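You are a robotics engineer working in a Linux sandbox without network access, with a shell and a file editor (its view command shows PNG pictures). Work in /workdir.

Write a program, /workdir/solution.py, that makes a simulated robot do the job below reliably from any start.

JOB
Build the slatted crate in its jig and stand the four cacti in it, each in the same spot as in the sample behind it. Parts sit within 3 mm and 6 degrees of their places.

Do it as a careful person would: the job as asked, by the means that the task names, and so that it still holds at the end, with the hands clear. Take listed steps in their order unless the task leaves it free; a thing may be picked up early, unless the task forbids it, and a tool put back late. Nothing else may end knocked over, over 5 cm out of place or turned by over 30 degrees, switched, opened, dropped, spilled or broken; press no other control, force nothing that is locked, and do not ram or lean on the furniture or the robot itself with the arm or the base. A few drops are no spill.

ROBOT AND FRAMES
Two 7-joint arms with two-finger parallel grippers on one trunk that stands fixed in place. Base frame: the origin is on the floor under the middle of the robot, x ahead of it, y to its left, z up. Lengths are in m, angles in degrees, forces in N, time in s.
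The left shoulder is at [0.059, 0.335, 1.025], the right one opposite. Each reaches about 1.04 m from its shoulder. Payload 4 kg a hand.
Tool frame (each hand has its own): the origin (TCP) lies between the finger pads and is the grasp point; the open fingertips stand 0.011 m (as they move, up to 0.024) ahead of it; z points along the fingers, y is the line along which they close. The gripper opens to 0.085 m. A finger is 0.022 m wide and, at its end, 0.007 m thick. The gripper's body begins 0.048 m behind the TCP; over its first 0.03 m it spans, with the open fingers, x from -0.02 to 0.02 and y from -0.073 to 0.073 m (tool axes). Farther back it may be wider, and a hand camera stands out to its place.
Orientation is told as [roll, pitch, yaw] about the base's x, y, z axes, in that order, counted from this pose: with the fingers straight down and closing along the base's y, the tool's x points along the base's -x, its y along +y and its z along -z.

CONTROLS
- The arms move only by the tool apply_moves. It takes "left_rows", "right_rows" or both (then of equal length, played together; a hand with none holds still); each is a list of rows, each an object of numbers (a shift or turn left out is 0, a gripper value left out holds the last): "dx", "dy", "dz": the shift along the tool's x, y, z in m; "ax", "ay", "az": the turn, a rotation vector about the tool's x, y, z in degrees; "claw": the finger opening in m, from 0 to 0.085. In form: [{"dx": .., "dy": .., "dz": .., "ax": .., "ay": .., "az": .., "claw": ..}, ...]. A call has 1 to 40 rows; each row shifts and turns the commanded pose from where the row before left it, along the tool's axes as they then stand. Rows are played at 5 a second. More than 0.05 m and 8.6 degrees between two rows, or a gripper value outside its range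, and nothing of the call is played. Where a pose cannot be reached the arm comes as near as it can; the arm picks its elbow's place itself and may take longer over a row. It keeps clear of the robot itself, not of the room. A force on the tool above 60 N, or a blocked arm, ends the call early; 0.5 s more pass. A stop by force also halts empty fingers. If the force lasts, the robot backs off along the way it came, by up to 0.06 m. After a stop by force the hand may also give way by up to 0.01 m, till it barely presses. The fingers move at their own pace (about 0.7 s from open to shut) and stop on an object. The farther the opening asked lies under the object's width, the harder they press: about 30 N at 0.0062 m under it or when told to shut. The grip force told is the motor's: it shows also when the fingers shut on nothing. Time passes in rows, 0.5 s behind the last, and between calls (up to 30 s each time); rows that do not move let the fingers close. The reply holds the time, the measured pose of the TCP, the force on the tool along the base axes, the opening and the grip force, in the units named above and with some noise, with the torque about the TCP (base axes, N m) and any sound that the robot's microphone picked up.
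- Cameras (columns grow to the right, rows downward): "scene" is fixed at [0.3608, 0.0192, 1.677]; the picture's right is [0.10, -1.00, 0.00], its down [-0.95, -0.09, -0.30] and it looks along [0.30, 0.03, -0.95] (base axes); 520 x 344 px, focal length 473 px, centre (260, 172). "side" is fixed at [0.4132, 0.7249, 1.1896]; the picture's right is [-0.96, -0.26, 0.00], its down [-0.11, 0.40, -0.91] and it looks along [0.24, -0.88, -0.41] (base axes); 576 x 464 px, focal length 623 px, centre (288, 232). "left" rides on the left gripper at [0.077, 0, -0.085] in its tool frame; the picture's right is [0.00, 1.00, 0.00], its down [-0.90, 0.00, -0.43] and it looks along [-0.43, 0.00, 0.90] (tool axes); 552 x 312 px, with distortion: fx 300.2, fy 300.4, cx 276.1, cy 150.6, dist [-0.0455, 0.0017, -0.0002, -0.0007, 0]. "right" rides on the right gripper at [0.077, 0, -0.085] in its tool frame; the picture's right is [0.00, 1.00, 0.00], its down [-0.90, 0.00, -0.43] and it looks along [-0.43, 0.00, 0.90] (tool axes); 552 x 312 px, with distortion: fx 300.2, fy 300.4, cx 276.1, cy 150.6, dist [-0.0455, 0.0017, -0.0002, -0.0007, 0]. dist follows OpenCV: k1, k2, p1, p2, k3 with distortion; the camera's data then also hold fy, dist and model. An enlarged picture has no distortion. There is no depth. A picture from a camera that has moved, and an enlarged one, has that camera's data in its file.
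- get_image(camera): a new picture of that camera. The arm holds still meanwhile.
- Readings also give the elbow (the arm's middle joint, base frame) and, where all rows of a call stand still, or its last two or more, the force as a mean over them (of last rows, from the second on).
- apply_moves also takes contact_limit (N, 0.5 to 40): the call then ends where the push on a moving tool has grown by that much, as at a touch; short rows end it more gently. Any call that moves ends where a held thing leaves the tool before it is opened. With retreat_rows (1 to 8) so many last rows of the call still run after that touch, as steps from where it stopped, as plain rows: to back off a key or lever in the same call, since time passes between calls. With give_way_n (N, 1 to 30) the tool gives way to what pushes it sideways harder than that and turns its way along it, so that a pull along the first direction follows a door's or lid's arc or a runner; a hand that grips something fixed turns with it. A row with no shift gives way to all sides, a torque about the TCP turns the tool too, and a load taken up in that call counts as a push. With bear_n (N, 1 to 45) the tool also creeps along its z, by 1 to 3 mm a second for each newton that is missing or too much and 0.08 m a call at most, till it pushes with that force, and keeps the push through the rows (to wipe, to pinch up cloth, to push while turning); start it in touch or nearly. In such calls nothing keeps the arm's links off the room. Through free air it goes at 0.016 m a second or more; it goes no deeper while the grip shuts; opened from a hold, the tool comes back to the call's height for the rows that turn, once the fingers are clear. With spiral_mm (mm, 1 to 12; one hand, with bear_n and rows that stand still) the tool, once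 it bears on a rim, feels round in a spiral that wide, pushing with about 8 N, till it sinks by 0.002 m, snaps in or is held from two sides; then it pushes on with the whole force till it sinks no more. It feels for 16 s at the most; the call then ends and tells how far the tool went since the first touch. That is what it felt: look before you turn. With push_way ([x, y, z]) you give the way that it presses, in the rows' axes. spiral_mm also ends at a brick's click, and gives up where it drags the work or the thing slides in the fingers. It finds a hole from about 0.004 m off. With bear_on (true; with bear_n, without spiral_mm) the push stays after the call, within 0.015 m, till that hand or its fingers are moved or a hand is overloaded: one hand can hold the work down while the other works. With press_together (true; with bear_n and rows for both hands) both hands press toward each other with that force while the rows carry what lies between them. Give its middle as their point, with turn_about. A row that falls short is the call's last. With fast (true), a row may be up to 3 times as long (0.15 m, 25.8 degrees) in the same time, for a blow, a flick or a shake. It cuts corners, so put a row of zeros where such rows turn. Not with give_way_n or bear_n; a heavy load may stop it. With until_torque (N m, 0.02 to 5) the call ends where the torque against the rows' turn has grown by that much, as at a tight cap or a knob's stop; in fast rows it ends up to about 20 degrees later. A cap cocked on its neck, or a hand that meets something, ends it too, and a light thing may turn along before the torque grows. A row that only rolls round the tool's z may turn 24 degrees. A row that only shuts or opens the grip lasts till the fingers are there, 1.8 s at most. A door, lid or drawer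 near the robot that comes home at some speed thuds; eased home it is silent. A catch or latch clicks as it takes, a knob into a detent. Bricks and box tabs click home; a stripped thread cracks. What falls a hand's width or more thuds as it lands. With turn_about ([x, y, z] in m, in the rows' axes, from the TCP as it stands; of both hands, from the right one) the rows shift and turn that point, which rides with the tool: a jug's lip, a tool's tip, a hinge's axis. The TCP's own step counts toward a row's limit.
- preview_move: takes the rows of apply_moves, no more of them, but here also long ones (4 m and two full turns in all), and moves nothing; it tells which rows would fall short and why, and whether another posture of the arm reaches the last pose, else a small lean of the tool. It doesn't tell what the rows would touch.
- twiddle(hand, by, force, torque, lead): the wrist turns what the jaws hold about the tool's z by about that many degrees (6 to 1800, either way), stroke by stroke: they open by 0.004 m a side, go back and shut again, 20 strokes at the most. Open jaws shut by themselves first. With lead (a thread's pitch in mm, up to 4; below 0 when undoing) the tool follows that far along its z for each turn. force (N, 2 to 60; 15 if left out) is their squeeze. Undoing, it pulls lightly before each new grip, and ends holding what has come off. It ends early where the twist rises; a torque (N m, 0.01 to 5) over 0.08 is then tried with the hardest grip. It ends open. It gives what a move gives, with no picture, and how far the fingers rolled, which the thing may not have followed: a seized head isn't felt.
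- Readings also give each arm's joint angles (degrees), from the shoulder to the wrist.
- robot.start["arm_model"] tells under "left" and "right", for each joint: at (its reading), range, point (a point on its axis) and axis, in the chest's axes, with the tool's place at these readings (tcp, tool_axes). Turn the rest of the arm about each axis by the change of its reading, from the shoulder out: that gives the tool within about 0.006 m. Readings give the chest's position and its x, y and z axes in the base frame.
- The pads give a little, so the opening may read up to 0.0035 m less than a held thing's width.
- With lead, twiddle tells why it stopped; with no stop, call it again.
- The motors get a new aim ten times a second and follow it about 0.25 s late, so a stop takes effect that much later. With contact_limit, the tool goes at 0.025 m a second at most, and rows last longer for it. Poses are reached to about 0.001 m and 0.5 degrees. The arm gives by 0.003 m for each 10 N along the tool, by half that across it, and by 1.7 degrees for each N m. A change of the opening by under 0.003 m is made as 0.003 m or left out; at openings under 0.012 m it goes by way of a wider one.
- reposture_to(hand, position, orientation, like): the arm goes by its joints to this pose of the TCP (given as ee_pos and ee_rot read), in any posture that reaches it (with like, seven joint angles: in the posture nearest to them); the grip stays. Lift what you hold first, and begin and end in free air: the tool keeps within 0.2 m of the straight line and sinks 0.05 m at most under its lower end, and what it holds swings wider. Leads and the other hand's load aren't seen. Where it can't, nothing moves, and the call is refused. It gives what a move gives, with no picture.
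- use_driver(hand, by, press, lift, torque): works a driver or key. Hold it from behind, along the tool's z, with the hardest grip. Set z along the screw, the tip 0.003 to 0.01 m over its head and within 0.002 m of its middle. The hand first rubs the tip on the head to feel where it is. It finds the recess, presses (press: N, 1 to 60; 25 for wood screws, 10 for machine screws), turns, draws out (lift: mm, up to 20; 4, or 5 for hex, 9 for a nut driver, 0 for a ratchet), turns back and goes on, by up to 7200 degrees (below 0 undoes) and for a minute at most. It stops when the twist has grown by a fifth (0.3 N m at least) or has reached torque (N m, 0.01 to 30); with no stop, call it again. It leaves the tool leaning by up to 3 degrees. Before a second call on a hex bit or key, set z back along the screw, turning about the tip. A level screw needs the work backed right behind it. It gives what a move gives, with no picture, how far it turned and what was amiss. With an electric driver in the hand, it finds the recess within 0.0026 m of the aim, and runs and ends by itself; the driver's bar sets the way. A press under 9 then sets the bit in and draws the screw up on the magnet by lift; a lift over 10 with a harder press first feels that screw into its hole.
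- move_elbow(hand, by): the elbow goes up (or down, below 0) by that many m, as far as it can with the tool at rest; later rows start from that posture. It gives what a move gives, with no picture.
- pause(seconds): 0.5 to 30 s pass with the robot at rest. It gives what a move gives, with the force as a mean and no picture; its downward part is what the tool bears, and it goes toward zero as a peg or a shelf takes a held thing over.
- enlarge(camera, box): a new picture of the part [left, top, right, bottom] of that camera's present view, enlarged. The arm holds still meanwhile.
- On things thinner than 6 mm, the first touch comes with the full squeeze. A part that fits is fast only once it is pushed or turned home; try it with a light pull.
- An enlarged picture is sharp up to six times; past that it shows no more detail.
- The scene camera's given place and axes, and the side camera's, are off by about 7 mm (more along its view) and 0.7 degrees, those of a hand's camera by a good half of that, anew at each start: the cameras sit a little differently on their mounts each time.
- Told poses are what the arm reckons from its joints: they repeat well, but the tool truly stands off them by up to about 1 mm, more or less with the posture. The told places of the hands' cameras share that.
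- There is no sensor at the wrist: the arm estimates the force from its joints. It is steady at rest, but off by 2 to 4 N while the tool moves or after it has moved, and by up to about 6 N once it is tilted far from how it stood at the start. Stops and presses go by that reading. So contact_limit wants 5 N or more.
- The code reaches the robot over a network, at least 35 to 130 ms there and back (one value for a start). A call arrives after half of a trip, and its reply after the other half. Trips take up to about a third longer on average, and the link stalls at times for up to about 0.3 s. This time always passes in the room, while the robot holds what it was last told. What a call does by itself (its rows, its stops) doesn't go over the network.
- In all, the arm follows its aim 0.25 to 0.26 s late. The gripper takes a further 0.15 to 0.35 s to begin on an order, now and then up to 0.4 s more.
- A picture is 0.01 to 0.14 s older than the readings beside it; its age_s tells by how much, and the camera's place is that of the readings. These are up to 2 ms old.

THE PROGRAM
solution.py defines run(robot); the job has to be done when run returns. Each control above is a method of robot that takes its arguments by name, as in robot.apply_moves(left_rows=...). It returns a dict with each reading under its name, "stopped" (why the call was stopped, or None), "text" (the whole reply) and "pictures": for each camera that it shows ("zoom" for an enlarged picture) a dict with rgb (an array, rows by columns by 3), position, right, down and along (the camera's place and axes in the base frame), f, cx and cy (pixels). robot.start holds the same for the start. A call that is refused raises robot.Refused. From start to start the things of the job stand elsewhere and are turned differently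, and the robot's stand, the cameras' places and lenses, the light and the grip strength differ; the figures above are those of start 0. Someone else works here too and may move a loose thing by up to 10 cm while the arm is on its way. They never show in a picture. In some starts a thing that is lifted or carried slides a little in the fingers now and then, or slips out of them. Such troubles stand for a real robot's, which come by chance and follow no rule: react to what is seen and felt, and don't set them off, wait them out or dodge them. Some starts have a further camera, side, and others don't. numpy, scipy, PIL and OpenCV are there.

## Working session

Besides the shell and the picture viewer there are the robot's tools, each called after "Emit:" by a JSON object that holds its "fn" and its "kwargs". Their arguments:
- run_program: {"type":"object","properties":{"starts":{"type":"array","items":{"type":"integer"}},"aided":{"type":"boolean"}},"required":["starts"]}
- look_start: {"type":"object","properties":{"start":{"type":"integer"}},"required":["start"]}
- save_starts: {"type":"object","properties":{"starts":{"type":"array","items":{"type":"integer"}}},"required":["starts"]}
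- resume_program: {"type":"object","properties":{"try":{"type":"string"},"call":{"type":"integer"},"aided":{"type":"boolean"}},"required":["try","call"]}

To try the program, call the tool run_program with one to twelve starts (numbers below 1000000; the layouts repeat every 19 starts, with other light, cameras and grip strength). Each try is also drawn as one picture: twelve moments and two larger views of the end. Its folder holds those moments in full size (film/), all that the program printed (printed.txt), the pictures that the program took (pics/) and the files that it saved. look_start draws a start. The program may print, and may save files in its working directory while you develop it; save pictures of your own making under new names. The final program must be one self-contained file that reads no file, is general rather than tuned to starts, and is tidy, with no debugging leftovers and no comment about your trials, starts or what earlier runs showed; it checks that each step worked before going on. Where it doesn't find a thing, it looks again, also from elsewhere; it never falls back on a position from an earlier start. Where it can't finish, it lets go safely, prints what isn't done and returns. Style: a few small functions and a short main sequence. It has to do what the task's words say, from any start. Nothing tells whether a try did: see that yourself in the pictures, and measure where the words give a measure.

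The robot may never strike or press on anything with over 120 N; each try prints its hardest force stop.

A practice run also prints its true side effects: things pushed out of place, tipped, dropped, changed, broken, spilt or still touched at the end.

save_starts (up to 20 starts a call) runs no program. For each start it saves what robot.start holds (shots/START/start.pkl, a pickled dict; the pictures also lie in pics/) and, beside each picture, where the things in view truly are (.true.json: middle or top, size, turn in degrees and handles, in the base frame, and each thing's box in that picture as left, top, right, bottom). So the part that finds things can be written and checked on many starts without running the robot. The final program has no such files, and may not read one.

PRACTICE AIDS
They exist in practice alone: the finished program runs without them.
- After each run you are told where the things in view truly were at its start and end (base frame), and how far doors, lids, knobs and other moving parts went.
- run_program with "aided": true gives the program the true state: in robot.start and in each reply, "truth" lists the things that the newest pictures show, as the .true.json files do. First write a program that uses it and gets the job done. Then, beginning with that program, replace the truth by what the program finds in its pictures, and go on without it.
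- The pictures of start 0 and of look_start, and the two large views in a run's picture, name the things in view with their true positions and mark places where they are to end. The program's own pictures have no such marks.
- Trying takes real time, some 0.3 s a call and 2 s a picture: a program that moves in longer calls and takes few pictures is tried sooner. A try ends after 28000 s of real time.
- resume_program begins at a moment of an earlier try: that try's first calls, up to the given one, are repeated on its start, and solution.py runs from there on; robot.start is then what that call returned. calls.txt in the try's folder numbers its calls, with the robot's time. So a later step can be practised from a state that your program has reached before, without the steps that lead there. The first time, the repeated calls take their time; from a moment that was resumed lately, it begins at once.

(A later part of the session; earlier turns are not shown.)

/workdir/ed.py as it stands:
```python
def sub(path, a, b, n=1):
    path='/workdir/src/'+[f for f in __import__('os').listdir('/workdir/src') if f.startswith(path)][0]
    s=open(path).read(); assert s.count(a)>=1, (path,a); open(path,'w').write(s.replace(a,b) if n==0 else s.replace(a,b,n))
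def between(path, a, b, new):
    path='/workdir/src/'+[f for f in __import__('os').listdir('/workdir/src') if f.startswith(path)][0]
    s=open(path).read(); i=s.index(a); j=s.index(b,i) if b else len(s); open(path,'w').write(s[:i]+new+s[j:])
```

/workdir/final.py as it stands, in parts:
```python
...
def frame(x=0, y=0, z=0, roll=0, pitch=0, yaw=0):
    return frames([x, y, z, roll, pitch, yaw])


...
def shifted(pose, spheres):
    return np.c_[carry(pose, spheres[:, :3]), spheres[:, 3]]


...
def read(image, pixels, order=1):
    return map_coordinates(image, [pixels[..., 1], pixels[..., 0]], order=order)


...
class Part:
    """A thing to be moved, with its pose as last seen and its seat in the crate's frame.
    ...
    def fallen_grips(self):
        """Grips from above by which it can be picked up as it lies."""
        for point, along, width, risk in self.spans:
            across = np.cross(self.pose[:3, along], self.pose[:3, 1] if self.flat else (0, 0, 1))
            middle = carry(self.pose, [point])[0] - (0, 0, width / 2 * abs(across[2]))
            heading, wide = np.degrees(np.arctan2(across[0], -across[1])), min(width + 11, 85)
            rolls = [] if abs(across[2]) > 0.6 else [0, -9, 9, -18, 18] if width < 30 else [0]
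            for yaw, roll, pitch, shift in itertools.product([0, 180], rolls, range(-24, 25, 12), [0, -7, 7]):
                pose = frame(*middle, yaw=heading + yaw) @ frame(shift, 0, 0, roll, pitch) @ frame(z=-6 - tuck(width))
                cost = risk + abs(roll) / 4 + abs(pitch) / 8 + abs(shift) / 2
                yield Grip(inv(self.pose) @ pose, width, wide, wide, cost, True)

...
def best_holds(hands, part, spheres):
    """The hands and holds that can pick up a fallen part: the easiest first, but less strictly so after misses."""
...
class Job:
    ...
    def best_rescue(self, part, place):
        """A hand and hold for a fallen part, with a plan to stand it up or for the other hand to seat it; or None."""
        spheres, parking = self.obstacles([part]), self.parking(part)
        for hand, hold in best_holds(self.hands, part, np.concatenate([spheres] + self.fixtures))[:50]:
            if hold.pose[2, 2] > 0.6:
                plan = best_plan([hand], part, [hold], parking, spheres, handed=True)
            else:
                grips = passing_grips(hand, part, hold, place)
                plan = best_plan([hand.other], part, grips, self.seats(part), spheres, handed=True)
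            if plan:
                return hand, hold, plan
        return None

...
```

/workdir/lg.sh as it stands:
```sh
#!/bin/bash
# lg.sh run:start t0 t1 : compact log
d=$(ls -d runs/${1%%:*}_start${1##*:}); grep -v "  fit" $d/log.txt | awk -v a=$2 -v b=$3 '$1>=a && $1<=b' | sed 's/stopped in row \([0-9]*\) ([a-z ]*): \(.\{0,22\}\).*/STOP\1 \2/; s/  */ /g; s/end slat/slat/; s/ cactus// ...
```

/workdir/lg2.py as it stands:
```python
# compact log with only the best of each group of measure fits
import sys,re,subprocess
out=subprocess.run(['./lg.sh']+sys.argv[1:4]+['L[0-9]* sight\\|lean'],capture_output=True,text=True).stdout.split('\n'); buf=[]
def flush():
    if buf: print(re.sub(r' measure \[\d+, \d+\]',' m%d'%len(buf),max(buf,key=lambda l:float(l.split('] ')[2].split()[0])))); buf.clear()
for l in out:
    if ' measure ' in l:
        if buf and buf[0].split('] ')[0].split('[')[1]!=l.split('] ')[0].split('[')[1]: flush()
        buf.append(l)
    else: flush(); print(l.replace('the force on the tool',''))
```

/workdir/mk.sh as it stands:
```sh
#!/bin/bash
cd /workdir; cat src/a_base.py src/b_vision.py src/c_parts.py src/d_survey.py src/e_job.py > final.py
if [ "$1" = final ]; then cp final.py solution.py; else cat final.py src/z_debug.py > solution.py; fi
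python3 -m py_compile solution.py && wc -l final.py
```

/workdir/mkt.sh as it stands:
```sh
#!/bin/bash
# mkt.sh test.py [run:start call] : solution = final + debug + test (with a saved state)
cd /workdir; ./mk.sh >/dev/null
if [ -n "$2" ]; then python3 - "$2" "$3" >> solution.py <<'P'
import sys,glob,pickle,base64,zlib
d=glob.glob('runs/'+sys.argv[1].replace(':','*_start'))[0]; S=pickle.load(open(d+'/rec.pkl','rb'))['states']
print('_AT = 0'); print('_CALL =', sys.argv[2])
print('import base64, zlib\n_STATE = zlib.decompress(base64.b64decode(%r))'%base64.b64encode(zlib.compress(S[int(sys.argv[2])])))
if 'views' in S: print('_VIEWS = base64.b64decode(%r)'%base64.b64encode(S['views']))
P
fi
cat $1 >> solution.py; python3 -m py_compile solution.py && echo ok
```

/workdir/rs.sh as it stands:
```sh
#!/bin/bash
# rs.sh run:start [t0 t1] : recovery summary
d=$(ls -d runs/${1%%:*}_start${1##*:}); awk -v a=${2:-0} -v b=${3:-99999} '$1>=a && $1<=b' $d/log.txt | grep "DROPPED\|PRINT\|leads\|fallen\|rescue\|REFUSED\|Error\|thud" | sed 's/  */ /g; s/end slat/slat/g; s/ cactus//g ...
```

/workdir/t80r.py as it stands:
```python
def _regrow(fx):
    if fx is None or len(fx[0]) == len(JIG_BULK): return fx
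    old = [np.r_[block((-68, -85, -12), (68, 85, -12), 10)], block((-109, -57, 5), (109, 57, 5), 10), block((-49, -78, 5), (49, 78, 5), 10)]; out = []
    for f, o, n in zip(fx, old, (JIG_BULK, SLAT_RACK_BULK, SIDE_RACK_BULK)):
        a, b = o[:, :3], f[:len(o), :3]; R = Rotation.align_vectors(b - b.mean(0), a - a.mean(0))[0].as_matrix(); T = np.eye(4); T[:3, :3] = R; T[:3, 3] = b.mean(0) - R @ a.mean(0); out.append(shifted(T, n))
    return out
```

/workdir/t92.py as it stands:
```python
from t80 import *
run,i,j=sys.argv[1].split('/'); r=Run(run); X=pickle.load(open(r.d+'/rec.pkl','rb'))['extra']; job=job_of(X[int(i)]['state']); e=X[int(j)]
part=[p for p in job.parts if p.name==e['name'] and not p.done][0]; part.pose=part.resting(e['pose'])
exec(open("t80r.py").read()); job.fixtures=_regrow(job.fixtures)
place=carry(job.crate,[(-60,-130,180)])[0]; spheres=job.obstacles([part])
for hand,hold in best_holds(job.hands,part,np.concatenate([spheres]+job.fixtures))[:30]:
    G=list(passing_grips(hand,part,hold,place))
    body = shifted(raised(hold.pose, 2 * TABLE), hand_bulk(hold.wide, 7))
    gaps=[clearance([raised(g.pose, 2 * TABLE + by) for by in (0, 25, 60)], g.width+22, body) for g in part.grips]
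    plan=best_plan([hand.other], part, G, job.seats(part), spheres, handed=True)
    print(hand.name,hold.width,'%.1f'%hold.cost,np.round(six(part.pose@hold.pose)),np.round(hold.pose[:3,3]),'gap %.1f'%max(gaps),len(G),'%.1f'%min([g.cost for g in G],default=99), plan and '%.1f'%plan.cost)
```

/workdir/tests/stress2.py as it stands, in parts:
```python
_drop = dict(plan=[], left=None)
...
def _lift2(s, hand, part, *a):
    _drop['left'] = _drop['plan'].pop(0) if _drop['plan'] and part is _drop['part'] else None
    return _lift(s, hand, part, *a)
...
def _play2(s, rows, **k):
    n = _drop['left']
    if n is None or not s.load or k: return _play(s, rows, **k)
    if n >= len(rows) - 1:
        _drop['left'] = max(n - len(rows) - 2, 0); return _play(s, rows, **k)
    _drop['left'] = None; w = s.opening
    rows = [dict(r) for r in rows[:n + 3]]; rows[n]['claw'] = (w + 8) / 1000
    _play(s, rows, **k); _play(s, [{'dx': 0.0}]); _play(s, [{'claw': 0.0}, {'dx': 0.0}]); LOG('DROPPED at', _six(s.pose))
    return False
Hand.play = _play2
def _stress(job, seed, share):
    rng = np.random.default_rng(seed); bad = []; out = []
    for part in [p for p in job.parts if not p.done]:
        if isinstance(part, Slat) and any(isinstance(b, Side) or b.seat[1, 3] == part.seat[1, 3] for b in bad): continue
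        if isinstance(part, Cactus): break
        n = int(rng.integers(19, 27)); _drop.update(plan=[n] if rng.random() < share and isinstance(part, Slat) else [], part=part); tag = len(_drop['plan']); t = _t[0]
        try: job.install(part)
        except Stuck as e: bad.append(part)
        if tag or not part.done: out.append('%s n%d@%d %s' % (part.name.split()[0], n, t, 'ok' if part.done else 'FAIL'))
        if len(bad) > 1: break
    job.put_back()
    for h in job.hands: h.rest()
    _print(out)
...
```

Emit:
{"fn": "run_program", "kwargs": {"starts": [63,68,69,70], "aided": true}}

```text
start 63: the program crashed; ended at 10203 s after 6015 calls; force stops 0; side effects: crate slat is still touched; picture: runs/062_start63/film.png
truly, at the start (base frame, m): slatted crate side middle [0.726, -0.235, 0.769], turned -90.0 degrees; slatted crate side middle [0.774, -0.235, 0.769], turned -90.0 degrees; eared end slat middle [0.626, 0.181, 0.744], turned -90.0 degrees; eared end slat middle [0.626, 0.145, 0.744], turned -90.0 degrees; eared end slat middle [0.626, 0.109, 0.744], turned -90.0 degrees; eared end slat middle [0.74, 0.181, 0.744], turned -90.0 degrees; eared end slat middle [0.74, 0.145, 0.744], turned -90.0 degrees; eared end slat middle [0.74, 0.109, 0.744], turned -90.0 degrees; big potted barrel cactus middle [0.761, -0.087, 0.76], turned -64.0 degrees; big potted cluster cactus middle [0.625, -0.25, 0.77], turned 29.0 degrees; big potted saguaro cactus middle [0.507, -0.221, 0.777], turned 47.0 degrees; big potted column cactus middle [0.567, -0.017, 0.772], turned -119.0 degrees; dresser shelf middle [0.601, 0.335, 0.748], turned -90.0 degrees; dresser cornice middle [0.537, 0.35, 0.739], turned -90.0 degrees; dresser shelf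 middle [0.659, 0.335, 0.748], turned -90.0 degrees; plate rack middle [0.74, 0.335, 0.787], turned -90.0 degrees
truly, at the end (base frame, m): slatted crate side middle [0.635, -0.041, 0.773], turned 90.0 degrees; slatted crate side middle [0.723, -0.041, 0.773], turned -90.0 degrees; eared end slat middle [0.679, -0.099, 0.776], turned -90.0 degrees; eared end slat middle [0.626, 0.074, 0.731], turned -90.0 degrees; eared end slat middle [0.631, 0.056, 0.767], turned 85.0 degrees; eared end slat middle [0.679, -0.099, 0.757], turned -90.0 degrees; eared end slat middle [0.679, 0.017, 0.776], turned -90.0 degrees; eared end slat middle [0.679, 0.017, 0.757], turned 90.0 degrees; big potted barrel cactus middle [0.528, -0.101, 0.76], turned -58.0 degrees; big potted cluster cactus middle [0.625, -0.25, 0.77], turned 29.0 degrees; big potted saguaro cactus middle [0.507, -0.221, 0.777], turned 47.0 degrees; big potted column cactus middle [0.567, -0.017, 0.772], turned -119.0 degrees; crate floor middle [0.679, -0.041, 0.742], turned -90.0 degrees; finished sample crate middle [0.889, 0.06, 0.792], turned -89.0 degrees; dresser shelf middle [0.659, 0.335, 0.748], turned -90.0 degrees; dresser shelf middle [0.601, 0.335, 0.748], turned -90.0 degrees
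Traceback (most recent call last):
  File "solution.py", line 1801, in run
    try: _run(_Robot(robot))
         ~~~~^^^^^^^^^^^^^^^
  File "solution.py", line 1850, in _run
    _stress(job, int(1e4 * abs(job.hands[0].mount[0, 3])) + SEED, SHARE)
    ~~~~~~~^^^^^^^^^^^^^^^^^^^^^^^^^^^^^^^^^^^^^^^^^^^^^^^^^^^^^^^^^^^^^
  File "solution.py", line 1837, in _stress
    try: job.install(part)
         ~~~~~~~~~~~^^^^^^
  File "solution.py", line 1624, in install
    self.go_at(part)
    ~~~~~~~~~~^^^^^^
  File "solution.py", line 1772, in _go
    return _go_at(s, part)
  File "solution.py", line 1607, in go_at
    plan = self.rescue(part)
  File "solution.py", line 1355, in rescue
    self.hand_over(hand, part, plan.grip, meeting(hand, hold, plan.grip, place)[0])
    ~~~~~~~~~~~~~~^^^^^^^^^^^^^^^^^^^^^^^^^^^^^^^^^^^^^^^^^^^^^^^^^^^^^^^^^^^^^^^^^
  File "solution.py", line 1364, in hand_over
    if not (giver.travel(offer, offer[2, 3]) and taker.travel(taker.hanging(start), opening=grip.wide)
            ~~~~~~~~~~~~^^^^^^^^^^^^^^^^^^^^
  File "solution.py", line 453, in travel
    return (self.move(self.aloft(self.pose, height), 15) and self.move(self.aloft(goal, height), 30, opening)
            ~~~~~~~~~^^^^^^^^^^^^^^^^^^^^^^^^^^^^^^^^^^^
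  File "solution.py", line 407, in move
    free = self.play(rows + [{"dx": 0.0}], **limits)
  File "solution.py", line 1828, in _play2
    _play(s, rows, **k); _play(s, [{'dx': 0.0}]); _play(s, [{'claw': 0.0}, {'dx': 0.0}]); LOG('DROPPED at', _six(s.pose))
    ~~~~~^^^^^^^^^^^^^^
  File "solution.py", line 378, in play
    self.reading = self.other.reading = self.robot.apply_moves(**batch, **limits)
                                        ~~~~~~~~~~~~~~~~~~~~~~^^^^^^^^^^^^^^^^^^^
  File "solution.py", line 1670, in call
    try: o = getattr(s.r, name)(**k)
             ~~~~~~~~~~~~~~~~~~^^^^^
Refused: 0.08810000000000001 is not a number from 0 to 0.085

start 68: the program ran to its end; ended at 1758 s after 1115 calls; force stops 0; side effects: none; picture: runs/062_start68/film.png
truly, at the start (base frame, m): slatted crate side middle [0.726, -0.235, 0.769], turned -90.0 degrees; slatted crate side middle [0.774, -0.235, 0.769], turned -90.0 degrees; eared end slat middle [0.626, 0.181, 0.744], turned -90.0 degrees; eared end slat middle [0.626, 0.145, 0.744], turned -90.0 degrees; eared end slat middle [0.626, 0.109, 0.744], turned -90.0 degrees; eared end slat middle [0.74, 0.181, 0.744], turned -90.0 degrees; eared end slat middle [0.74, 0.145, 0.744], turned -90.0 degrees; eared end slat middle [0.74, 0.109, 0.744], turned -90.0 degrees; big potted barrel cactus middle [0.578, -0.314, 0.76], turned 58.0 degrees; big potted cluster cactus middle [0.86, -0.258, 0.77], turned -117.0 degrees; big potted saguaro cactus middle [0.596, -0.184, 0.777], turned 79.0 degrees; big potted column cactus middle [0.584, -0.251, 0.772], turned -154.0 degrees; dresser cornice middle [0.537, 0.35, 0.739], turned -90.0 degrees; dresser shelf middle [0.601, 0.335, 0.748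], turned -90.0 degrees; dresser shelf middle [0.659, 0.335, 0.748], turned -90.0 degrees; plate rack middle [0.74, 0.335, 0.787], turned -90.0 degrees
truly, at the end (base frame, m): slatted crate side middle [0.634, -0.041, 0.773], turned 90.0 degrees; slatted crate side middle [0.722, -0.041, 0.773], turned -90.0 degrees; eared end slat middle [0.677, -0.099, 0.795], turned -90.0 degrees; eared end slat middle [0.678, -0.099, 0.776], turned -90.0 degrees; eared end slat middle [0.678, -0.099, 0.757], turned 90.0 degrees; eared end slat middle [0.678, 0.017, 0.795], turned -90.0 degrees; eared end slat middle [0.678, 0.017, 0.776], turned -90.0 degrees; eared end slat middle [0.678, 0.017, 0.757], turned -91.0 degrees; big potted barrel cactus middle [0.578, -0.314, 0.76], turned 58.0 degrees; big potted cluster cactus middle [0.86, -0.258, 0.77], turned -117.0 degrees; big potted saguaro cactus middle [0.596, -0.184, 0.777], turned 79.0 degrees; big potted column cactus middle [0.584, -0.251, 0.772], turned -154.0 degrees; dresser cornice middle [0.537, 0.35, 0.739], turned -90.0 degrees; dresser shelf middle [0.601, 0.335, 0.748], turned -90.0 degrees; dresser shelf middle [0.659, 0.335, 0.748], turned -90.0 degrees; dresser base middle [0.668, 0.525, 0.765], turned -90.0 degrees
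['end n24@377 ok', 'end n23@961 ok', 'end n26@1379 ok']

start 69: the program ran to its end; ended at 1580 s after 951 calls; force stops 0; side effects: none; picture: runs/062_start69/film.png
truly, at the start (base frame, m): slatted crate side middle [0.727, -0.185, 0.769], turned -90.0 degrees; slatted crate side middle [0.775, -0.185, 0.769], turned -90.0 degrees; eared end slat middle [0.626, 0.231, 0.744], turned -90.0 degrees; eared end slat middle [0.626, 0.195, 0.744], turned -90.0 degrees; eared end slat middle [0.626, 0.159, 0.744], turned -90.0 degrees; eared end slat middle [0.74, 0.231, 0.744], turned -90.0 degrees; eared end slat middle [0.74, 0.195, 0.744], turned -90.0 degrees; eared end slat middle [0.74, 0.159, 0.744], turned -90.0 degrees; big potted barrel cactus middle [0.528, 0.078, 0.76], turned 15.0 degrees; big potted cluster cactus middle [0.812, -0.24, 0.77], turned 93.0 degrees; big potted saguaro cactus middle [0.684, -0.217, 0.777], turned -132.0 degrees; big potted column cactus middle [0.552, -0.102, 0.772], turned 99.0 degrees; crate floor middle [0.678, 0.01, 0.742], turned -90.0 degrees; dresser shelf middle [0.601, 0.385, 0.748], turned -90.0 degrees; dresser cornice middle [0.537, 0.4, 0.739], turned -90.0 degrees; dresser shelf middle [0.659, 0.385, 0.748], turned -90.0 degrees
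truly, at the end (base frame, m): slatted crate side middle [0.635, 0.011, 0.773], turned 90.0 degrees; slatted crate side middle [0.723, 0.011, 0.773], turned -90.0 degrees; eared end slat middle [0.679, -0.047, 0.795], turned -90.0 degrees; eared end slat middle [0.679, -0.047, 0.776], turned -90.0 degrees; eared end slat middle [0.679, -0.047, 0.757], turned -90.0 degrees; eared end slat middle [0.679, 0.069, 0.795], turned -90.0 degrees; eared end slat middle [0.678, 0.069, 0.776], turned -90.0 degrees; eared end slat middle [0.678, 0.069, 0.757], turned -90.0 degrees; big potted barrel cactus middle [0.528, 0.078, 0.76], turned 15.0 degrees; big potted cluster cactus middle [0.812, -0.24, 0.77], turned 93.0 degrees; big potted saguaro cactus middle [0.684, -0.217, 0.777], turned -132.0 degrees; big potted column cactus middle [0.552, -0.102, 0.772], turned 99.0 degrees; dresser cornice middle [0.537, 0.4, 0.739], turned -90.0 degrees; dresser shelf middle [0.601, 0.385, 0.748], turned -90.0 degrees; dresser shelf middle [0.659, 0.385, 0.748], turned -90.0 degrees; plate rack middle [0.74, 0.385, 0.787], turned -90.0 degrees
['end n24@375 ok', 'end n26@835 ok', 'end n25@1337 ok']

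start 70: the program ran to its end; ended at 1362 s after 782 calls; force stops 0; side effects: none; picture: runs/062_start70/film.png
truly, at the start (base frame, m): slatted crate side middle [0.726, -0.135, 0.769], turned -90.0 degrees; slatted crate side middle [0.774, -0.135, 0.769], turned -90.0 degrees; eared end slat middle [0.626, 0.281, 0.744], turned -90.0 degrees; eared end slat middle [0.626, 0.245, 0.744], turned -90.0 degrees; eared end slat middle [0.626, 0.209, 0.744], turned -90.0 degrees; eared end slat middle [0.74, 0.281, 0.744], turned -90.0 degrees; eared end slat middle [0.74, 0.245, 0.744], turned -90.0 degrees; eared end slat middle [0.74, 0.209, 0.744], turned -90.0 degrees; big potted barrel cactus middle [0.578, -0.056, 0.76], turned -24.0 degrees; big potted cluster cactus middle [0.629, -0.205, 0.77], turned 1.0 degrees; big potted saguaro cactus middle [0.818, -0.124, 0.777], turned -106.0 degrees; big potted column cactus middle [0.758, -0.246, 0.772], turned -147.0 degrees; crate floor middle [0.678, 0.06, 0.742], turned -90.0 degrees; dresser shelf middle [0.601, 0.435, 0.748], turned -90.0 degrees; dresser cornice middle [0.537, 0.45, 0.739], turned -90.0 degrees; dresser shelf middle [0.659, 0.435, 0.748], turned -90.0 degrees
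truly, at the end (base frame, m): slatted crate side middle [0.634, 0.06, 0.773], turned 90.0 degrees; slatted crate side middle [0.722, 0.06, 0.773], turned -90.0 degrees; eared end slat middle [0.679, 0.002, 0.795], turned -90.0 degrees; eared end slat middle [0.679, 0.002, 0.776], turned 90.0 degrees; eared end slat middle [0.679, 0.002, 0.757], turned -90.0 degrees; eared end slat middle [0.679, 0.118, 0.795], turned -90.0 degrees; eared end slat middle [0.679, 0.118, 0.776], turned -90.0 degrees; eared end slat middle [0.679, 0.118, 0.757], turned -90.0 degrees; big potted barrel cactus middle [0.578, -0.056, 0.76], turned -24.0 degrees; big potted cluster cactus middle [0.629, -0.205, 0.77], turned 1.0 degrees; big potted saguaro cactus middle [0.818, -0.124, 0.777], turned -106.0 degrees; big potted column cactus middle [0.758, -0.246, 0.772], turned -147.0 degrees; dresser cornice middle [0.537, 0.45, 0.739], turned -90.0 degrees; dresser shelf middle [0.601, 0.435, 0.748], turned -90.0 degrees; dresser shelf middle [0.659, 0.435, 0.748], turned -90.0 degrees; plate rack middle [0.74, 0.435, 0.787], turned -90.0 degrees
['end n25@502 ok', 'end n20@812 ok']
```

```bash
cd /workdir; for s in 68 69 70; do echo == $s; ./rs.sh 062:$s | grep -v "^ *[0-9]* fallen" | cut -c1-105; done; echo == 63;  ./rs.sh 062:63 | grep -v "^ *[0-9]* fallen" | cut -c1-105 | head -60; grep -h fit_floor runs/062_start63/log.txt | awk '{print $NF}' | cut -c1-4 | xargs
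```

```text
== 68
 418 DROPPED at [648 31 874 0 8 180 ]
 418 PRINT slat: it slipped out of the fingers
 450 PRINT slat: it is not where it was seen
 476 leads X0 [('d slat', [0.639, 0.056, 0.735], 111)]
 521 rescue left w 80 [639 51 716 0 -12 -91 ] meet [615 -184 916 11 48 100] [617 -170 927 -48 -6 178] 2.2
 556 PRINT slat: the fingers did not get hold of it
 583 leads X2 [('d slat', [0.642, 0.056, 0.731], 90)]
 629 rescue left w 80 [642 52 717 0 -12 -88] meet [617 -181 914 8 -42 -90] [617 -170 927 -41 10 -179] 3.4
 666 PRINT slat: the fingers did not get hold of it
 693 leads X4 [('d slat', [0.641, 0.057, 0.731], 90)]
 740 rescue left w 80 [641 49 718 0 24 92] meet [613 -183 915 14 46 105] [617 -170 927 -47 -4 -179] 3.1s
 1003 DROPPED at [650 63 876 -0 14 179]
 1003 PRINT slat: it slipped out of the fingers
 1034 PRINT slat: it is not where it was seen
 1061 leads X6 [('d slat', [0.632, 0.079, 0.735], 101), ('d slat', [0.678, -0.099, 0.757], 180)]
 1106 rescue left w 80 [634 71 715 0 0 104] meet [620 -177 909 13 -38 -98] [617 -170 927 -39 8 177] 6.1s
 1431 DROPPED at [691 44 874 0 6 179]
 1431 PRINT slat: it slipped out of the fingers
 1460 PRINT slat: it is not where it was seen
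 1486 leads X8 [('d slat', [0.679, -0.099, 0.776], 180), ('d slat', [0.679, -0.099, 0.757], 180), ('d sla
 1533 rescue left w 80 [700 72 715 0 -12 86] meet [620 -180 913 3 43 105] [617 -170 927 -41 11 -177] 1.9s
 1563 PRINT slat: the fingers did not get hold of it
 1585 leads X10 [('d slat', [0.679, -0.099, 0.776], 180), ('d slat', [0.679, -0.099, 0.757], 180), ('d sl
 1633 rescue left w 80 [707 68 714 0 0 -91] meet [612 -183 915 -16 -45 -72 ] [617 -170 927 -47 -4 -179] 2
== 69
 418 DROPPED at [650 81 874 0 11 179]
 418 PRINT slat: it slipped out of the fingers
 451 PRINT slat: it is not where it was seen
 478 leads X0 [('d slat', [0.632, 0.119, 0.731], 90)]
 529 rescue left w 80 [632 117 714 0 -12 102] meet [612 -128 913 -15 -50 -74 ] [617 -119 927 -51 -6 179] 
 561 PRINT slat: the fingers did not get hold of it
 586 leads X2 [('d slat', [0.632, 0.12, 0.731], 90)]
 636 rescue left w 80 [630 124 715 0 12 -78] meet [617 -131 914 8 -41 -90] [617 -119 927 -40 10 -178] 2.9
 887 DROPPED at [649 114 874 0 12 -179]
 887 PRINT slat: it slipped out of the fingers
 920 PRINT slat: it is not where it was seen
 948 leads X4 [('d slat', [0.624, 0.144, 0.739], 113)]
 998 rescue direct left w 80 [623 137 722 0 -24 -90] to [627 184 731 0 40 89]
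 1390 DROPPED at [711 150 874 -0 5 179]
 1390 PRINT slat: it slipped out of the fingers
 1422 PRINT slat: it is not where it was seen
 1449 leads X6 [('d slat', [0.679, -0.048, 0.776], 180)]
== 70
 555 DROPPED at [679 117 874 0 6 -179]
 555 PRINT slat: it slipped out of the fingers
 588 PRINT slat: it is not where it was seen
 616 leads X0 [('d slat', [0.711, 0.165, 0.731], 90)]
 667 rescue left w 80 [708 164 718 0 0 -90 ] meet [627 -83 916 -29 38 57] [617 -70 927 -45 9 179] 4.1s
 689 rescue left w 80 [711 165 714 0 0 90] meet [627 -82 916 28 -37 -121] [617 -70 927 -44 9 179] 1.8s
 861 DROPPED at [629 243 873 0 6 179]
 861 PRINT slat: it slipped out of the fingers
 894 PRINT slat: it is not where it was seen
 922 leads X2 [('d slat', [0.626, 0.262, 0.736], 90)]
 972 rescue left w 80 [624 261 722 0 0 -87] meet [617 -82 915 -8 46 88] [617 -70 927 -45 9 179] 2.3s
== 63
 405 DROPPED at [649 31 874 -0 8 -179]
 405 PRINT slat: it slipped out of the fingers
 436 PRINT slat: it is not where it was seen
 463 leads X0 [('d slat', [0.639, 0.051, 0.737], 105)]
 509 rescue None
 509 PRINT slat: there is no room to take it
 529 leads X2 [('d slat', [0.639, 0.051, 0.737], 105)]
 574 rescue None
 695 DROPPED at [679 17 874 0 5 179]
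 695 PRINT slat: it slipped out of the fingers
 725 PRINT slat: it is not where it was seen
 750 leads X4 [('d slat', [0.638, 0.052, 0.736], 105), ('d slat', [0.685, 0.067, 0.731], 90)]
 796 rescue left w 80 [682 62 715 0 12 83] meet [613 -184 917 18 49 110] [618 -170 927 -51 -6 179] 2.5s
 827 PRINT slat: the fingers did not get hold of it
 850 leads X6 [('d slat', [0.638, 0.052, 0.736], 105), ('d slat', [0.684, 0.066, 0.731], 90)]
 896 rescue left w 80 [681 61 716 0 -12 -95] meet [613 -183 916 -17 -47 -70] [618 -170 927 -49 -5 179] 2.
 1057 DROPPED at [650 63 876 -0 14 -179]
 1057 PRINT slat: it slipped out of the fingers
 1088 PRINT slat: it is not where it was seen
 1115 leads X8 [('d slat', [0.626, 0.078, 0.734], 107), ('d slat', [0.638, 0.051, 0.737], 105), ('d slat'
 1232 rescue left w 80 [625 77 717 0 0 89] meet [621 -182 915 15 -38 -102] [618 -170 927 -39 9 179] 2.5s
 1261 PRINT slat: the fingers did not get hold of it
 1284 leads X12 [('d slat', [0.624, 0.077, 0.731], 90), ('d slat', [0.638, 0.051, 0.737], 107), ('d slat'
 1449 PRINT slat: it is not where it was seen
 1474 leads X17 [('d slat', [0.624, 0.077, 0.731], 90), ('d slat', [0.638, 0.051, 0.737], 107), ('d slat'
 1641 PRINT slat: it is not where it was seen
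 1667 leads X22 [('d slat', [0.624, 0.077, 0.731], 90), ('d slat', [0.638, 0.051, 0.737], 107), ('d slat'
 1904 PRINT slat: it is not where it was seen
 1930 leads X29 [('d slat', [0.624, 0.077, 0.731], 90), ('d slat', [0.638, 0.051, 0.737], 107), ('d slat'
 2151 PRINT slat: the fingers did not get hold of it
 2178 leads X35 [('d slat', [0.624, 0.077, 0.731], 90), ('d slat', [0.638, 0.051, 0.737], 107), ('d slat'
 2344 PRINT slat: it is not where it was seen
 2371 leads X40 [('d slat', [0.624, 0.077, 0.731], 90), ('d slat', [0.638, 0.051, 0.737], 107), ('d slat'
 2581 PRINT slat: the fingers did not get hold of it
 2604 leads X46 [('d slat', [0.624, 0.077, 0.731], 90), ('d slat', [0.638, 0.051, 0.737], 107), ('d slat'
 2769 PRINT slat: it is not where it was seen
 2795 leads X51 [('d slat', [0.624, 0.077, 0.731], 90), ('d slat', [0.638, 0.051, 0.737], 107), ('d slat'
 3007 PRINT slat: the fingers did not get hold of it
 3029 leads X57 [('d slat', [0.624, 0.077, 0.731], 90), ('d slat', [0.638, 0.051, 0.737], 107), ('d slat'
 3224 PRINT slat: it is not where it was seen
 3249 leads X63 [('d slat', [0.624, 0.077, 0.731], 90), ('d slat', [0.638, 0.051, 0.737], 107), ('d slat'
 3412 PRINT slat: it is not where it was seen
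 3438 leads X68 [('d slat', [0.624, 0.077, 0.731], 90), ('d slat', [0.638, 0.051, 0.737], 107), ('d slat'
 3638 PRINT slat: it is not where it was seen
 3664 leads X74 [('d slat', [0.624, 0.077, 0.731], 90), ('d slat', [0.638, 0.051, 0.737], 107), ('d slat'
 3830 PRINT slat: it is not where it was seen
 3856 leads X79 [('d slat', [0.624, 0.077, 0.731], 90), ('d slat', [0.638, 0.051, 0.737], 107), ('d slat'
 4109 PRINT slat: the fingers did not get hold of it
 4137 leads X86 [('d slat', [0.624, 0.077, 0.731], 90), ('d slat', [0.638, 0.051, 0.737], 107), ('d slat'
 4300 PRINT slat: it is not where it was seen
 4325 leads X91 [('d slat', [0.624, 0.077, 0.731], 90), ('d slat', [0.638, 0.051, 0.737], 107), ('d slat'
 4521 PRINT slat: it is not where it was seen
 4546 leads X97 [('d slat', [0.624, 0.077, 0.731], 90), ('d slat', [0.638, 0.051, 0.737], 107), ('d slat'
 4926 PRINT slat: there is no room to take it
 4945 leads X103 [('d slat', [0.624, 0.077, 0.731], 90), ('d slat', [0.638, 0.051, 0.737], 107), ('d slat
 5123 PRINT slat: the fingers did not get hold of it
 5146 leads X108 [('d slat', [0.624, 0.077, 0.731], 90), ('d slat', [0.638, 0.051, 0.737], 107), ('d slat
 5298 PRINT slat: there is no room to take it
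 5317 leads X113 [('d slat', [0.624, 0.077, 0.731], 90), ('d slat', [0.638, 0.051, 0.737], 107), ('d slat
 5531 rescue None
0.97 0.96 0.99 0.98 0.97 0.99 0.98 0.99
```

```bash
cd /workdir && sed -i '/R=best_rescue(job.hands/d' t80.py && python3 t80.py 062:63 0 1 | cut -c1-120; python3 t92.py 062:63/0/1 | head -5; ./rs.sh 062:63 1250 2400 | grep " fallen" | cut -c1-110
```

```text
[ 638.3   50.3  737.5 -106.6   -5.9  -16.6] [677.9 -40.7 747.8  -0.   -0.    0. ]
left 80 [ 636.3   43.6  726.6    0.   -24.  -106.6] [3.01 0.   0.44 0.  ]
left 80 [ 638.3   50.3  726.6    0.   -24.  -106.6] [3.01 0.   4.25 0.  ]
left 80 [636.3  43.6 726.6   0.   24.   73.4] [3.01 0.   0.44 0.  ]
left 80 [638.3  50.3 726.6   0.   24.   73.4] [3.01 0.   4.25 0.  ]
left 80 [ 639.2   53.6  725.5    0.   -12.  -106.6] [ 3.01  0.   -1.69  1.38]
left 80 [639.2  53.6 725.5   0.   12.   73.4] [ 3.01  0.   -1.69  1.38]
left 22 [611.6  58.2 734.3   0.    0.  161.7] [5.26 0.   5.04 0.  ]
left 22 [604.9  60.4 734.3   0.    0.  161.7] [5.26 0.   5.26 0.  ]
left 22 [612.8  57.8 734.4   0.   12.  161.7] [3.09 0.   3.09 0.  ]
left 22 [619.4  55.6 734.4   0.   12.  161.7] [3.09 0.   3.09 0.  ]
left 22 [606.2  60.  734.4   0.   12.  161.7] [3.09 0.   3.09 0.  ]
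left 22 [611.9  59.2 734.4  -9.    0.  161.7] [0.87 0.   0.27 0.  ]
left 15 [612.6  58.2 736.3   0.    0.  161.7] [3.86 0.   4.08 0.92]
right 15 [612.6  58.2 736.3   0.    0.  161.7] [3.86 0.   4.08 0.92]
right 15 [612.6  58.2 736.3   0.    0.  -18.3] [3.86 0.   4.08 0.92]
left 15 [620.1  54.7 736.5   9.   12.  161.7] [0.8 0.  0.8 0.8]
right 15 [620.1  54.7 736.5   9.   12.  161.7] [0.8  0.17 0.8  0.8 ]
right 15 [620.1  54.7 736.5  -9.  -12.  -18.3] [0.8  0.17 0.8  0.8 ]
 1308 fallen fallen X13 slat [621 75 735] mid [636 50 738 ] tilt 108 true [638 51 737] tilt 107 0.91
 1343 fallen fallen X14 slat [638 48 738] mid [637 50 737] tilt 108 true [638 51 737] tilt 107 0.93
 1377 fallen fallen X15 slat [626 50 769 ] mid [636 50 737] tilt 72 true [638 51 737] tilt 107 0.92
 1412 fallen fallen X16 slat [599 21 810] mid [629 44 804] tilt 47 true [638 51 737] tilt 107 0.54
 1498 fallen fallen X18 slat [622 76 734] mid [636 50 738] tilt 71 true [638 51 737] tilt 107 0.90
 1533 fallen fallen X19 slat [637 49 736] mid [636 50 737] tilt 72 true [638 51 737] tilt 107 0.92
 1568 fallen fallen X20 slat [655 43 754] mid [637 50 738] tilt 107 true [638 51 737] tilt 107 0.93
 1603 fallen fallen X21 slat [598 19 814] mid [626 42 811 ] tilt 81 true [638 51 737] tilt 107 0.52
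 1692 fallen fallen X23 slat [622 75 735 ] mid [636 50 738] tilt 71 true [638 51 737] tilt 107 0.91
 1727 fallen fallen X24 slat [639 49 736] mid [637 50 737] tilt 107 true [638 51 737] tilt 107 0.93
 1762 fallen fallen X25 slat [626 50 768] mid [636 50 738] tilt 107 true [638 51 737] tilt 107 0.92
 1798 fallen fallen X26 slat [617 58 755] mid [636 50 737] tilt 72 true [638 51 737] tilt 107 0.91
 1832 fallen fallen X27 slat [599 18 813] mid [627 44 803] tilt 48 true [638 51 737] tilt 107 0.58
 1868 fallen fallen X28 slat [652 54 739] mid [636 50 738 ] tilt 108 true [638 51 737] tilt 107 0.92
 1954 fallen fallen X30 slat [623 75 735] mid [636 50 738] tilt 70 true [638 51 737] tilt 107 0.92
 1989 fallen fallen X31 slat [638 49 735] mid [637 50 737] tilt 109 true [638 51 737] tilt 107 0.92
 2024 fallen fallen X32 slat [626 50 768] mid [636 50 737] tilt 108 true [638 51 737] tilt 107 0.92
 2059 fallen fallen X33 slat [610 19 807] mid [629 44 801] tilt 45 true [638 51 737] tilt 107 0.51
 2093 fallen fallen X34 slat [594 11 824] mid [613 -29 827] tilt 0 true [679 17 758] tilt 180 0.67
 2202 fallen fallen X36 slat [623 75 735] mid [637 50 737] tilt 73 true [638 51 737] tilt 107 0.90
 2237 fallen fallen X37 slat [638 49 736] mid [637 50 737] tilt 108 true [638 51 737] tilt 107 0.92
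 2272 fallen fallen X38 slat [627 51 761] mid [636 50 738] tilt 72 true [638 51 737] tilt 107 0.92
 2306 fallen fallen X39 slat [606 16 815] mid [629 43 806] tilt 61 true [638 51 737] tilt 107 0.47
 2395 fallen fallen X41 slat [622 75 735] mid [636 50 738] tilt 109 true [638 51 737] tilt 107 0.90
```

```bash
cd /workdir && for a in "68 530 556" "68 640 666" "68 750 770" "68 1540 1563" "69 535 561" "63 805 827"; do set -- $a; python3 lg2.py 062:$1 $2 $3 | sed 's/the held thing left th/LEFT/; s/look_ov \[[0-9]*\] slat//' | grep -v "^$\|PRINT" | tail -n +2 | head -4 | cut -c1-150; echo; done
```

```text
 540 L55  d [0 0 -0.4 1.9 0.3 0 ] 0.96 [639.7 56.6 734.3 -108.1 -1.1 -0.7] true [639. 56. 735.] top 740 yaw 90.0 tilt 111
 546 #385 l 8 [642.1 56.8 744.1] F [0.9, 0.3, 6.3] w 86.1 g 1.8 
 548 #387 l [642.9 55.9 749.6] F [-1.1, 1.3, 6.8] w 72.8 g 3.0 
 550 #388 l [642.7 56. 749.8] F [0.4, 0.1, -0.7] w 85.1 g 0.1 

 649 L65  d [-0.2 -0.5 -0.8 0.1 0 0.1] 0.80 [642.7 57.5 733.2 72. -0.2 1.6] true [642. 56. 731.] top 733 yaw -24.0 tilt 90
 655 #452 l 8 [644.1 58.7 743.4] F [-0.4, 0.1, 5.3] w 85.7 g 1.4 
 658 #454 l [645.9 59.5 749.5] F [0.6, 0.6, 9.1] w 70.9 g 7.9 
 660 #455 l [646. 60.2 750.3] F [0.2, -0.8, -0.5] w 85.1 g 0.1 

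 754 L75  d [0.6 0.6 -2.1 -1.6 -0.2 -0.3] 0.90 [640.9 57. 733.1 69.9 -2. 1.6] true [641. 57. 731.] top 733 yaw -84.0 tilt 90
 761 #519 l 8 [640.6 60.1 744.6] F [0.8, 0.0, 3.0] w 85.1 g 0.1 STOP21  
 763 #521 l [640.7 60.1 746.9] F [0.9, 0.0, 2.7] w 80.0 g 31.6 

 1547 L226  d [-0.2 0.6 -0.7 -0.5 0.2 0.1] 0.81 [699.6 67.6 732.2 95.4 -0.9 -6.3] true [699. 69. 731.] top 733 yaw -4.0 tilt 90
 1553 #999 l 8 [699.9 65.4 742.5] F [-4.0, -0.3, 7.0] w 85.7 g 1.5 
 1556 #1001 l [701. 62.3 747.8] F [-4.0, -0.1, 6.3] w 72.0 g 4.3 
 1558 #1002 l [701.1 62.5 747.3] F [-1.5, -0.6, 0.4] w 85.1 g 0.1 

 544 L54  d [0 0.1 -0.2 -0.9 -0.3 0 ] 0.51 [632.1 118.9 731.7 92.9 -0.1 -167.7] true [632. 119. 731.] top 733 yaw 92.0 tilt 90
 550 #362 l 8 [634.8 110.1 742.5] F [-0.6, -0.3, 0.6] w 85.1 g 0.2 STOP22  
 553 #364 l [635.9 109.3 747.8] F [-0.4, 0.0, 4.9] w 72.3 g 0.6 
 555 #365 l [636.1 109.3 748. ] F [0.0, 0.6, 0.8] w 85.1 g 0.1 

 810 L103  d [0.2 0.2 -1.3 -1.5 0.2 0 ] 0.96 [684.3 65.5 732.1 -90. 0.8 173.2] true [685. 67. 731.] top 733 yaw 84.0 tilt 90
 817 #560 l 8 [685.2 67. 743.7] F [-2.0, 1.3, 0.0] w 85.2 g 1.0 STOP22  
 819 #562 l [686.8 67.6 750.1] F [-1.3, 0.1, 3.1] w 72.3 g 1.9 
 821 #563 l [686.7 67.8 749.9] F [-0.7, -2.0, -0.4] w 84.9 g 0.1 
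```

```bash
cd /workdir && python3 - <<'E'
from ed import *
sub('c','''                cost = risk + abs(roll) / 4 + abs(pitch) / 8 + abs(shift) / 2
''','''                overhang = 7 * np.sign(pitch) * (width > 70)  # a slat's end is narrower than a leaning finger
                cost = risk + abs(roll) / 4 + abs(pitch) / 8 + abs(shift + overhang) / 2
''')
sub('e','''        for hand, hold in best_holds(self.hands, part, np.concatenate([spheres] + self.fixtures))[:50]:
''','''        fixtures = shifted(frame(z=-min(len(part.misses) // 2, 3)), np.concatenate(self.fixtures))
        for hand, hold in best_holds(self.hands, part, np.r_[spheres, fixtures])[:50]:
''')
sub('e','''"""A hand and hold for a fallen part, with a plan to stand it up or for the other hand to seat it; or None."""''',
'''"""A hand and hold for a fallen part, with a plan to stand it up or for the other hand to seat it; or None.

        The more often it was missed, the nearer to the jig and the racks the fingers may feel their way down."""''')
s=open('tests/stress2.py').read()
s=s.replace("(w + 8) / 1000","min(w + 8, 85) / 1000").replace("rng.integers(19, 27)","rng.integers(17, 29)").replace("if len(bad) > 1: break","if bad: break").replace("_drop['left'] = _drop['plan'].pop(0) if _drop['plan'] and part is _drop['part'] else None","_drop['left'] = _drop['plan'].pop(0) if _drop['plan'] and part is _drop['part'] else None")
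s=s.replace("def _stress(","_swap = Part.swap\ndef _swap2(a, b):\n    _drop['stop'] = True; return _swap(a, b)\nPart.swap = _swap2\ndef _stress(").replace("if rng.random() < share and isinstance(part, Slat) else []","if rng.random() < share and isinstance(part, Slat) and 'stop' not in _drop else []")
open('tests/stress2.py','w').write(s)
E
./mkt.sh tests/stress2.py; awk 'length>120' final.py
```

```text
ok
```

Emit:
{"fn": "run_program", "kwargs": {"starts": [63,71,72,73], "aided": true}}

```text
start 63: the program ran to its end; ended at 1472 s after 936 calls; force stops 0; side effects: none; picture: runs/063_start63/film.png
truly, at the start (base frame, m): slatted crate side middle [0.726, -0.235, 0.769], turned -90.0 degrees; slatted crate side middle [0.774, -0.235, 0.769], turned -90.0 degrees; eared end slat middle [0.626, 0.181, 0.744], turned -90.0 degrees; eared end slat middle [0.626, 0.145, 0.744], turned -90.0 degrees; eared end slat middle [0.626, 0.109, 0.744], turned -90.0 degrees; eared end slat middle [0.74, 0.181, 0.744], turned -90.0 degrees; eared end slat middle [0.74, 0.145, 0.744], turned -90.0 degrees; eared end slat middle [0.74, 0.109, 0.744], turned -90.0 degrees; big potted barrel cactus middle [0.761, -0.087, 0.76], turned -64.0 degrees; big potted cluster cactus middle [0.625, -0.25, 0.77], turned 29.0 degrees; big potted saguaro cactus middle [0.507, -0.221, 0.777], turned 47.0 degrees; big potted column cactus middle [0.567, -0.017, 0.772], turned -119.0 degrees; dresser shelf middle [0.601, 0.335, 0.748], turned -90.0 degrees; dresser cornice middle [0.537, 0.35, 0.739], turned -90.0 degrees; dresser shelf middle [0.659, 0.335, 0.748], turned -90.0 degrees; plate rack middle [0.74, 0.335, 0.787], turned -90.0 degrees
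truly, at the end (base frame, m): slatted crate side middle [0.634, -0.04, 0.773], turned 90.0 degrees; slatted crate side middle [0.723, -0.04, 0.773], turned -90.0 degrees; eared end slat middle [0.679, -0.098, 0.795], turned -90.0 degrees; eared end slat middle [0.679, -0.098, 0.776], turned -90.0 degrees; eared end slat middle [0.679, -0.098, 0.757], turned -90.0 degrees; eared end slat middle [0.679, 0.018, 0.795], turned 90.0 degrees; eared end slat middle [0.679, 0.018, 0.776], turned -90.0 degrees; eared end slat middle [0.679, 0.018, 0.757], turned -90.0 degrees; big potted barrel cactus middle [0.761, -0.087, 0.76], turned -64.0 degrees; big potted cluster cactus middle [0.625, -0.25, 0.77], turned 29.0 degrees; big potted saguaro cactus middle [0.507, -0.221, 0.777], turned 47.0 degrees; big potted column cactus middle [0.567, -0.017, 0.772], turned -119.0 degrees; dresser cornice middle [0.537, 0.35, 0.739], turned -90.0 degrees; dresser shelf middle [0.601, 0.335, 0.748], turned -90.0 degrees; dresser shelf middle [0.659, 0.335, 0.748], turned -90.0 degrees; dresser base middle [0.668, 0.525, 0.765], turned -90.0 degrees
['end n21@364 ok', 'end n27@675 ok', 'end n26@965 ok', 'end n27@1169 ok']

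start 71: the program ran to its end; ended at 1626 s after 995 calls; force stops 0; side effects: none; picture: runs/063_start71/film.png
truly, at the start (base frame, m): slatted crate side middle [0.726, -0.185, 0.769], turned -90.0 degrees; slatted crate side middle [0.774, -0.185, 0.769], turned -90.0 degrees; eared end slat middle [0.626, 0.231, 0.744], turned -90.0 degrees; eared end slat middle [0.626, 0.195, 0.744], turned -90.0 degrees; eared end slat middle [0.626, 0.159, 0.744], turned -90.0 degrees; eared end slat middle [0.74, 0.231, 0.744], turned -90.0 degrees; eared end slat middle [0.74, 0.195, 0.744], turned -90.0 degrees; eared end slat middle [0.74, 0.159, 0.744], turned -90.0 degrees; big potted barrel cactus middle [0.683, -0.199, 0.76], turned -130.0 degrees; big potted cluster cactus middle [0.687, -0.108, 0.77], turned 166.0 degrees; big potted saguaro cactus middle [0.765, -0.073, 0.777], turned -170.0 degrees; big potted column cactus middle [0.555, 0.095, 0.772], turned 87.0 degrees; dresser cornice middle [0.537, 0.4, 0.739], turned -90.0 degrees; dresser shelf middle [0.601, 0.385, 0.748], turned -90.0 degrees; crate floor middle [0.678, 0.01, 0.742], turned -90.0 degrees; dresser shelf middle [0.659, 0.385, 0.748], turned -90.0 degrees
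truly, at the end (base frame, m): slatted crate side middle [0.635, 0.01, 0.773], turned 90.0 degrees; slatted crate side middle [0.723, 0.01, 0.773], turned -90.0 degrees; eared end slat middle [0.679, -0.048, 0.796], turned -90.0 degrees; eared end slat middle [0.679, -0.048, 0.777], turned -90.0 degrees; eared end slat middle [0.678, -0.048, 0.758], turned -91.0 degrees; eared end slat middle [0.68, 0.068, 0.796], turned -90.0 degrees; eared end slat middle [0.679, 0.068, 0.777], turned -90.0 degrees; eared end slat middle [0.679, 0.068, 0.758], turned -90.0 degrees; big potted barrel cactus middle [0.683, -0.199, 0.76], turned -130.0 degrees; big potted cluster cactus middle [0.687, -0.108, 0.77], turned 166.0 degrees; big potted saguaro cactus middle [0.765, -0.073, 0.777], turned -170.0 degrees; big potted column cactus middle [0.527, 0.01, 0.772], turned 87.0 degrees; dresser cornice middle [0.537, 0.4, 0.739], turned -90.0 degrees; dresser shelf middle [0.601, 0.385, 0.748], turned -90.0 degrees; dresser shelf middle [0.659, 0.385, 0.748], turned -90.0 degrees; plate rack middle [0.74, 0.385, 0.787], turned -90.0 degrees
['end n26@659 ok', 'end n27@1002 ok', 'end n19@1481 ok']

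start 72: the program ran to its end; ended at 1425 s after 883 calls; force stops 0; side effects: none; picture: runs/063_start72/film.png
truly, at the start (base frame, m): slatted crate side middle [0.727, -0.185, 0.769], turned -90.0 degrees; slatted crate side middle [0.775, -0.185, 0.769], turned -90.0 degrees; eared end slat middle [0.626, 0.231, 0.744], turned -90.0 degrees; eared end slat middle [0.626, 0.195, 0.744], turned -90.0 degrees; eared end slat middle [0.626, 0.159, 0.744], turned -90.0 degrees; eared end slat middle [0.74, 0.231, 0.744], turned -90.0 degrees; eared end slat middle [0.74, 0.195, 0.744], turned -90.0 degrees; eared end slat middle [0.74, 0.159, 0.744], turned -90.0 degrees; big potted barrel cactus middle [0.928, -0.159, 0.76], turned -101.0 degrees; big potted cluster cactus middle [0.513, 0.076, 0.77], turned -86.0 degrees; big potted saguaro cactus middle [0.623, -0.139, 0.777], turned 108.0 degrees; big potted column cactus middle [0.749, -0.29, 0.772], turned 38.0 degrees; dresser cornice middle [0.537, 0.4, 0.739], turned -90.0 degrees; dresser shelf middle [0.601, 0.385, 0.748], turned -90.0 degrees; dresser shelf middle [0.659, 0.385, 0.748], turned -90.0 degrees; plate rack middle [0.74, 0.385, 0.787], turned -90.0 degrees
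truly, at the end (base frame, m): slatted crate side middle [0.635, 0.011, 0.773], turned 90.0 degrees; slatted crate side middle [0.723, 0.01, 0.773], turned -90.0 degrees; eared end slat middle [0.679, -0.047, 0.795], turned -90.0 degrees; eared end slat middle [0.679, -0.048, 0.776], turned -90.0 degrees; eared end slat middle [0.679, -0.047, 0.757], turned -90.0 degrees; eared end slat middle [0.679, 0.069, 0.795], turned -90.0 degrees; eared end slat middle [0.679, 0.069, 0.776], turned -90.0 degrees; eared end slat middle [0.679, 0.069, 0.757], turned 90.0 degrees; big potted barrel cactus middle [0.928, -0.159, 0.76], turned -101.0 degrees; big potted cluster cactus middle [0.513, 0.076, 0.77], turned -86.0 degrees; big potted saguaro cactus middle [0.623, -0.139, 0.777], turned 108.0 degrees; big potted column cactus middle [0.749, -0.29, 0.772], turned 38.0 degrees; dresser cornice middle [0.537, 0.4, 0.739], turned -90.0 degrees; dresser shelf middle [0.601, 0.385, 0.748], turned -90.0 degrees; dresser shelf middle [0.659, 0.385, 0.748], turned -90.0 degrees; plate rack middle [0.74, 0.385, 0.787], turned -90.0 degrees
['end n23@406 ok', 'end n21@661 ok', 'end n25@959 ok']

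start 73: the program ran to its end; ended at 1117 s after 694 calls; force stops 0; side effects: none; picture: runs/063_start73/film.png
truly, at the start (base frame, m): slatted crate side middle [0.727, -0.135, 0.769], turned -90.0 degrees; slatted crate side middle [0.775, -0.135, 0.769], turned -90.0 degrees; eared end slat middle [0.626, 0.281, 0.744], turned -90.0 degrees; eared end slat middle [0.626, 0.245, 0.744], turned -90.0 degrees; eared end slat middle [0.626, 0.209, 0.744], turned -90.0 degrees; eared end slat middle [0.74, 0.281, 0.744], turned -90.0 degrees; eared end slat middle [0.74, 0.245, 0.744], turned -90.0 degrees; eared end slat middle [0.74, 0.209, 0.744], turned -90.0 degrees; big potted barrel cactus middle [0.577, 0.111, 0.76], turned 159.0 degrees; big potted cluster cactus middle [0.597, -0.006, 0.77], turned -15.0 degrees; big potted saguaro cactus middle [0.582, -0.209, 0.777], turned 175.0 degrees; big potted column cactus middle [0.624, -0.123, 0.772], turned -45.0 degrees; dresser cornice middle [0.537, 0.45, 0.739], turned -90.0 degrees; dresser shelf middle [0.601, 0.435, 0.748], turned -90.0 degrees; dresser shelf middle [0.659, 0.435, 0.748], turned -90.0 degrees; plate rack middle [0.74, 0.435, 0.787], turned -90.0 degrees
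truly, at the end (base frame, m): slatted crate side middle [0.635, 0.06, 0.773], turned 90.0 degrees; slatted crate side middle [0.723, 0.059, 0.773], turned -90.0 degrees; eared end slat middle [0.679, 0.001, 0.796], turned -90.0 degrees; eared end slat middle [0.679, 0.001, 0.777], turned -90.0 degrees; eared end slat middle [0.679, 0.001, 0.758], turned -90.0 degrees; eared end slat middle [0.68, 0.117, 0.796], turned -90.0 degrees; eared end slat middle [0.679, 0.117, 0.777], turned -90.0 degrees; eared end slat middle [0.679, 0.117, 0.758], turned -90.0 degrees; big potted barrel cactus middle [0.577, 0.111, 0.76], turned 159.0 degrees; big potted cluster cactus middle [0.597, -0.006, 0.77], turned -15.0 degrees; big potted saguaro cactus middle [0.582, -0.209, 0.777], turned 175.0 degrees; big potted column cactus middle [0.624, -0.123, 0.772], turned -45.0 degrees; dresser cornice middle [0.537, 0.45, 0.739], turned -90.0 degrees; dresser shelf middle [0.601, 0.435, 0.748], turned -90.0 degrees; dresser shelf middle [0.659, 0.435, 0.748], turned -90.0 degrees; plate rack middle [0.74, 0.435, 0.787], turned -90.0 degrees
['end n17@374 ok', 'end n17@664 ok', 'end n23@878 ok']
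```

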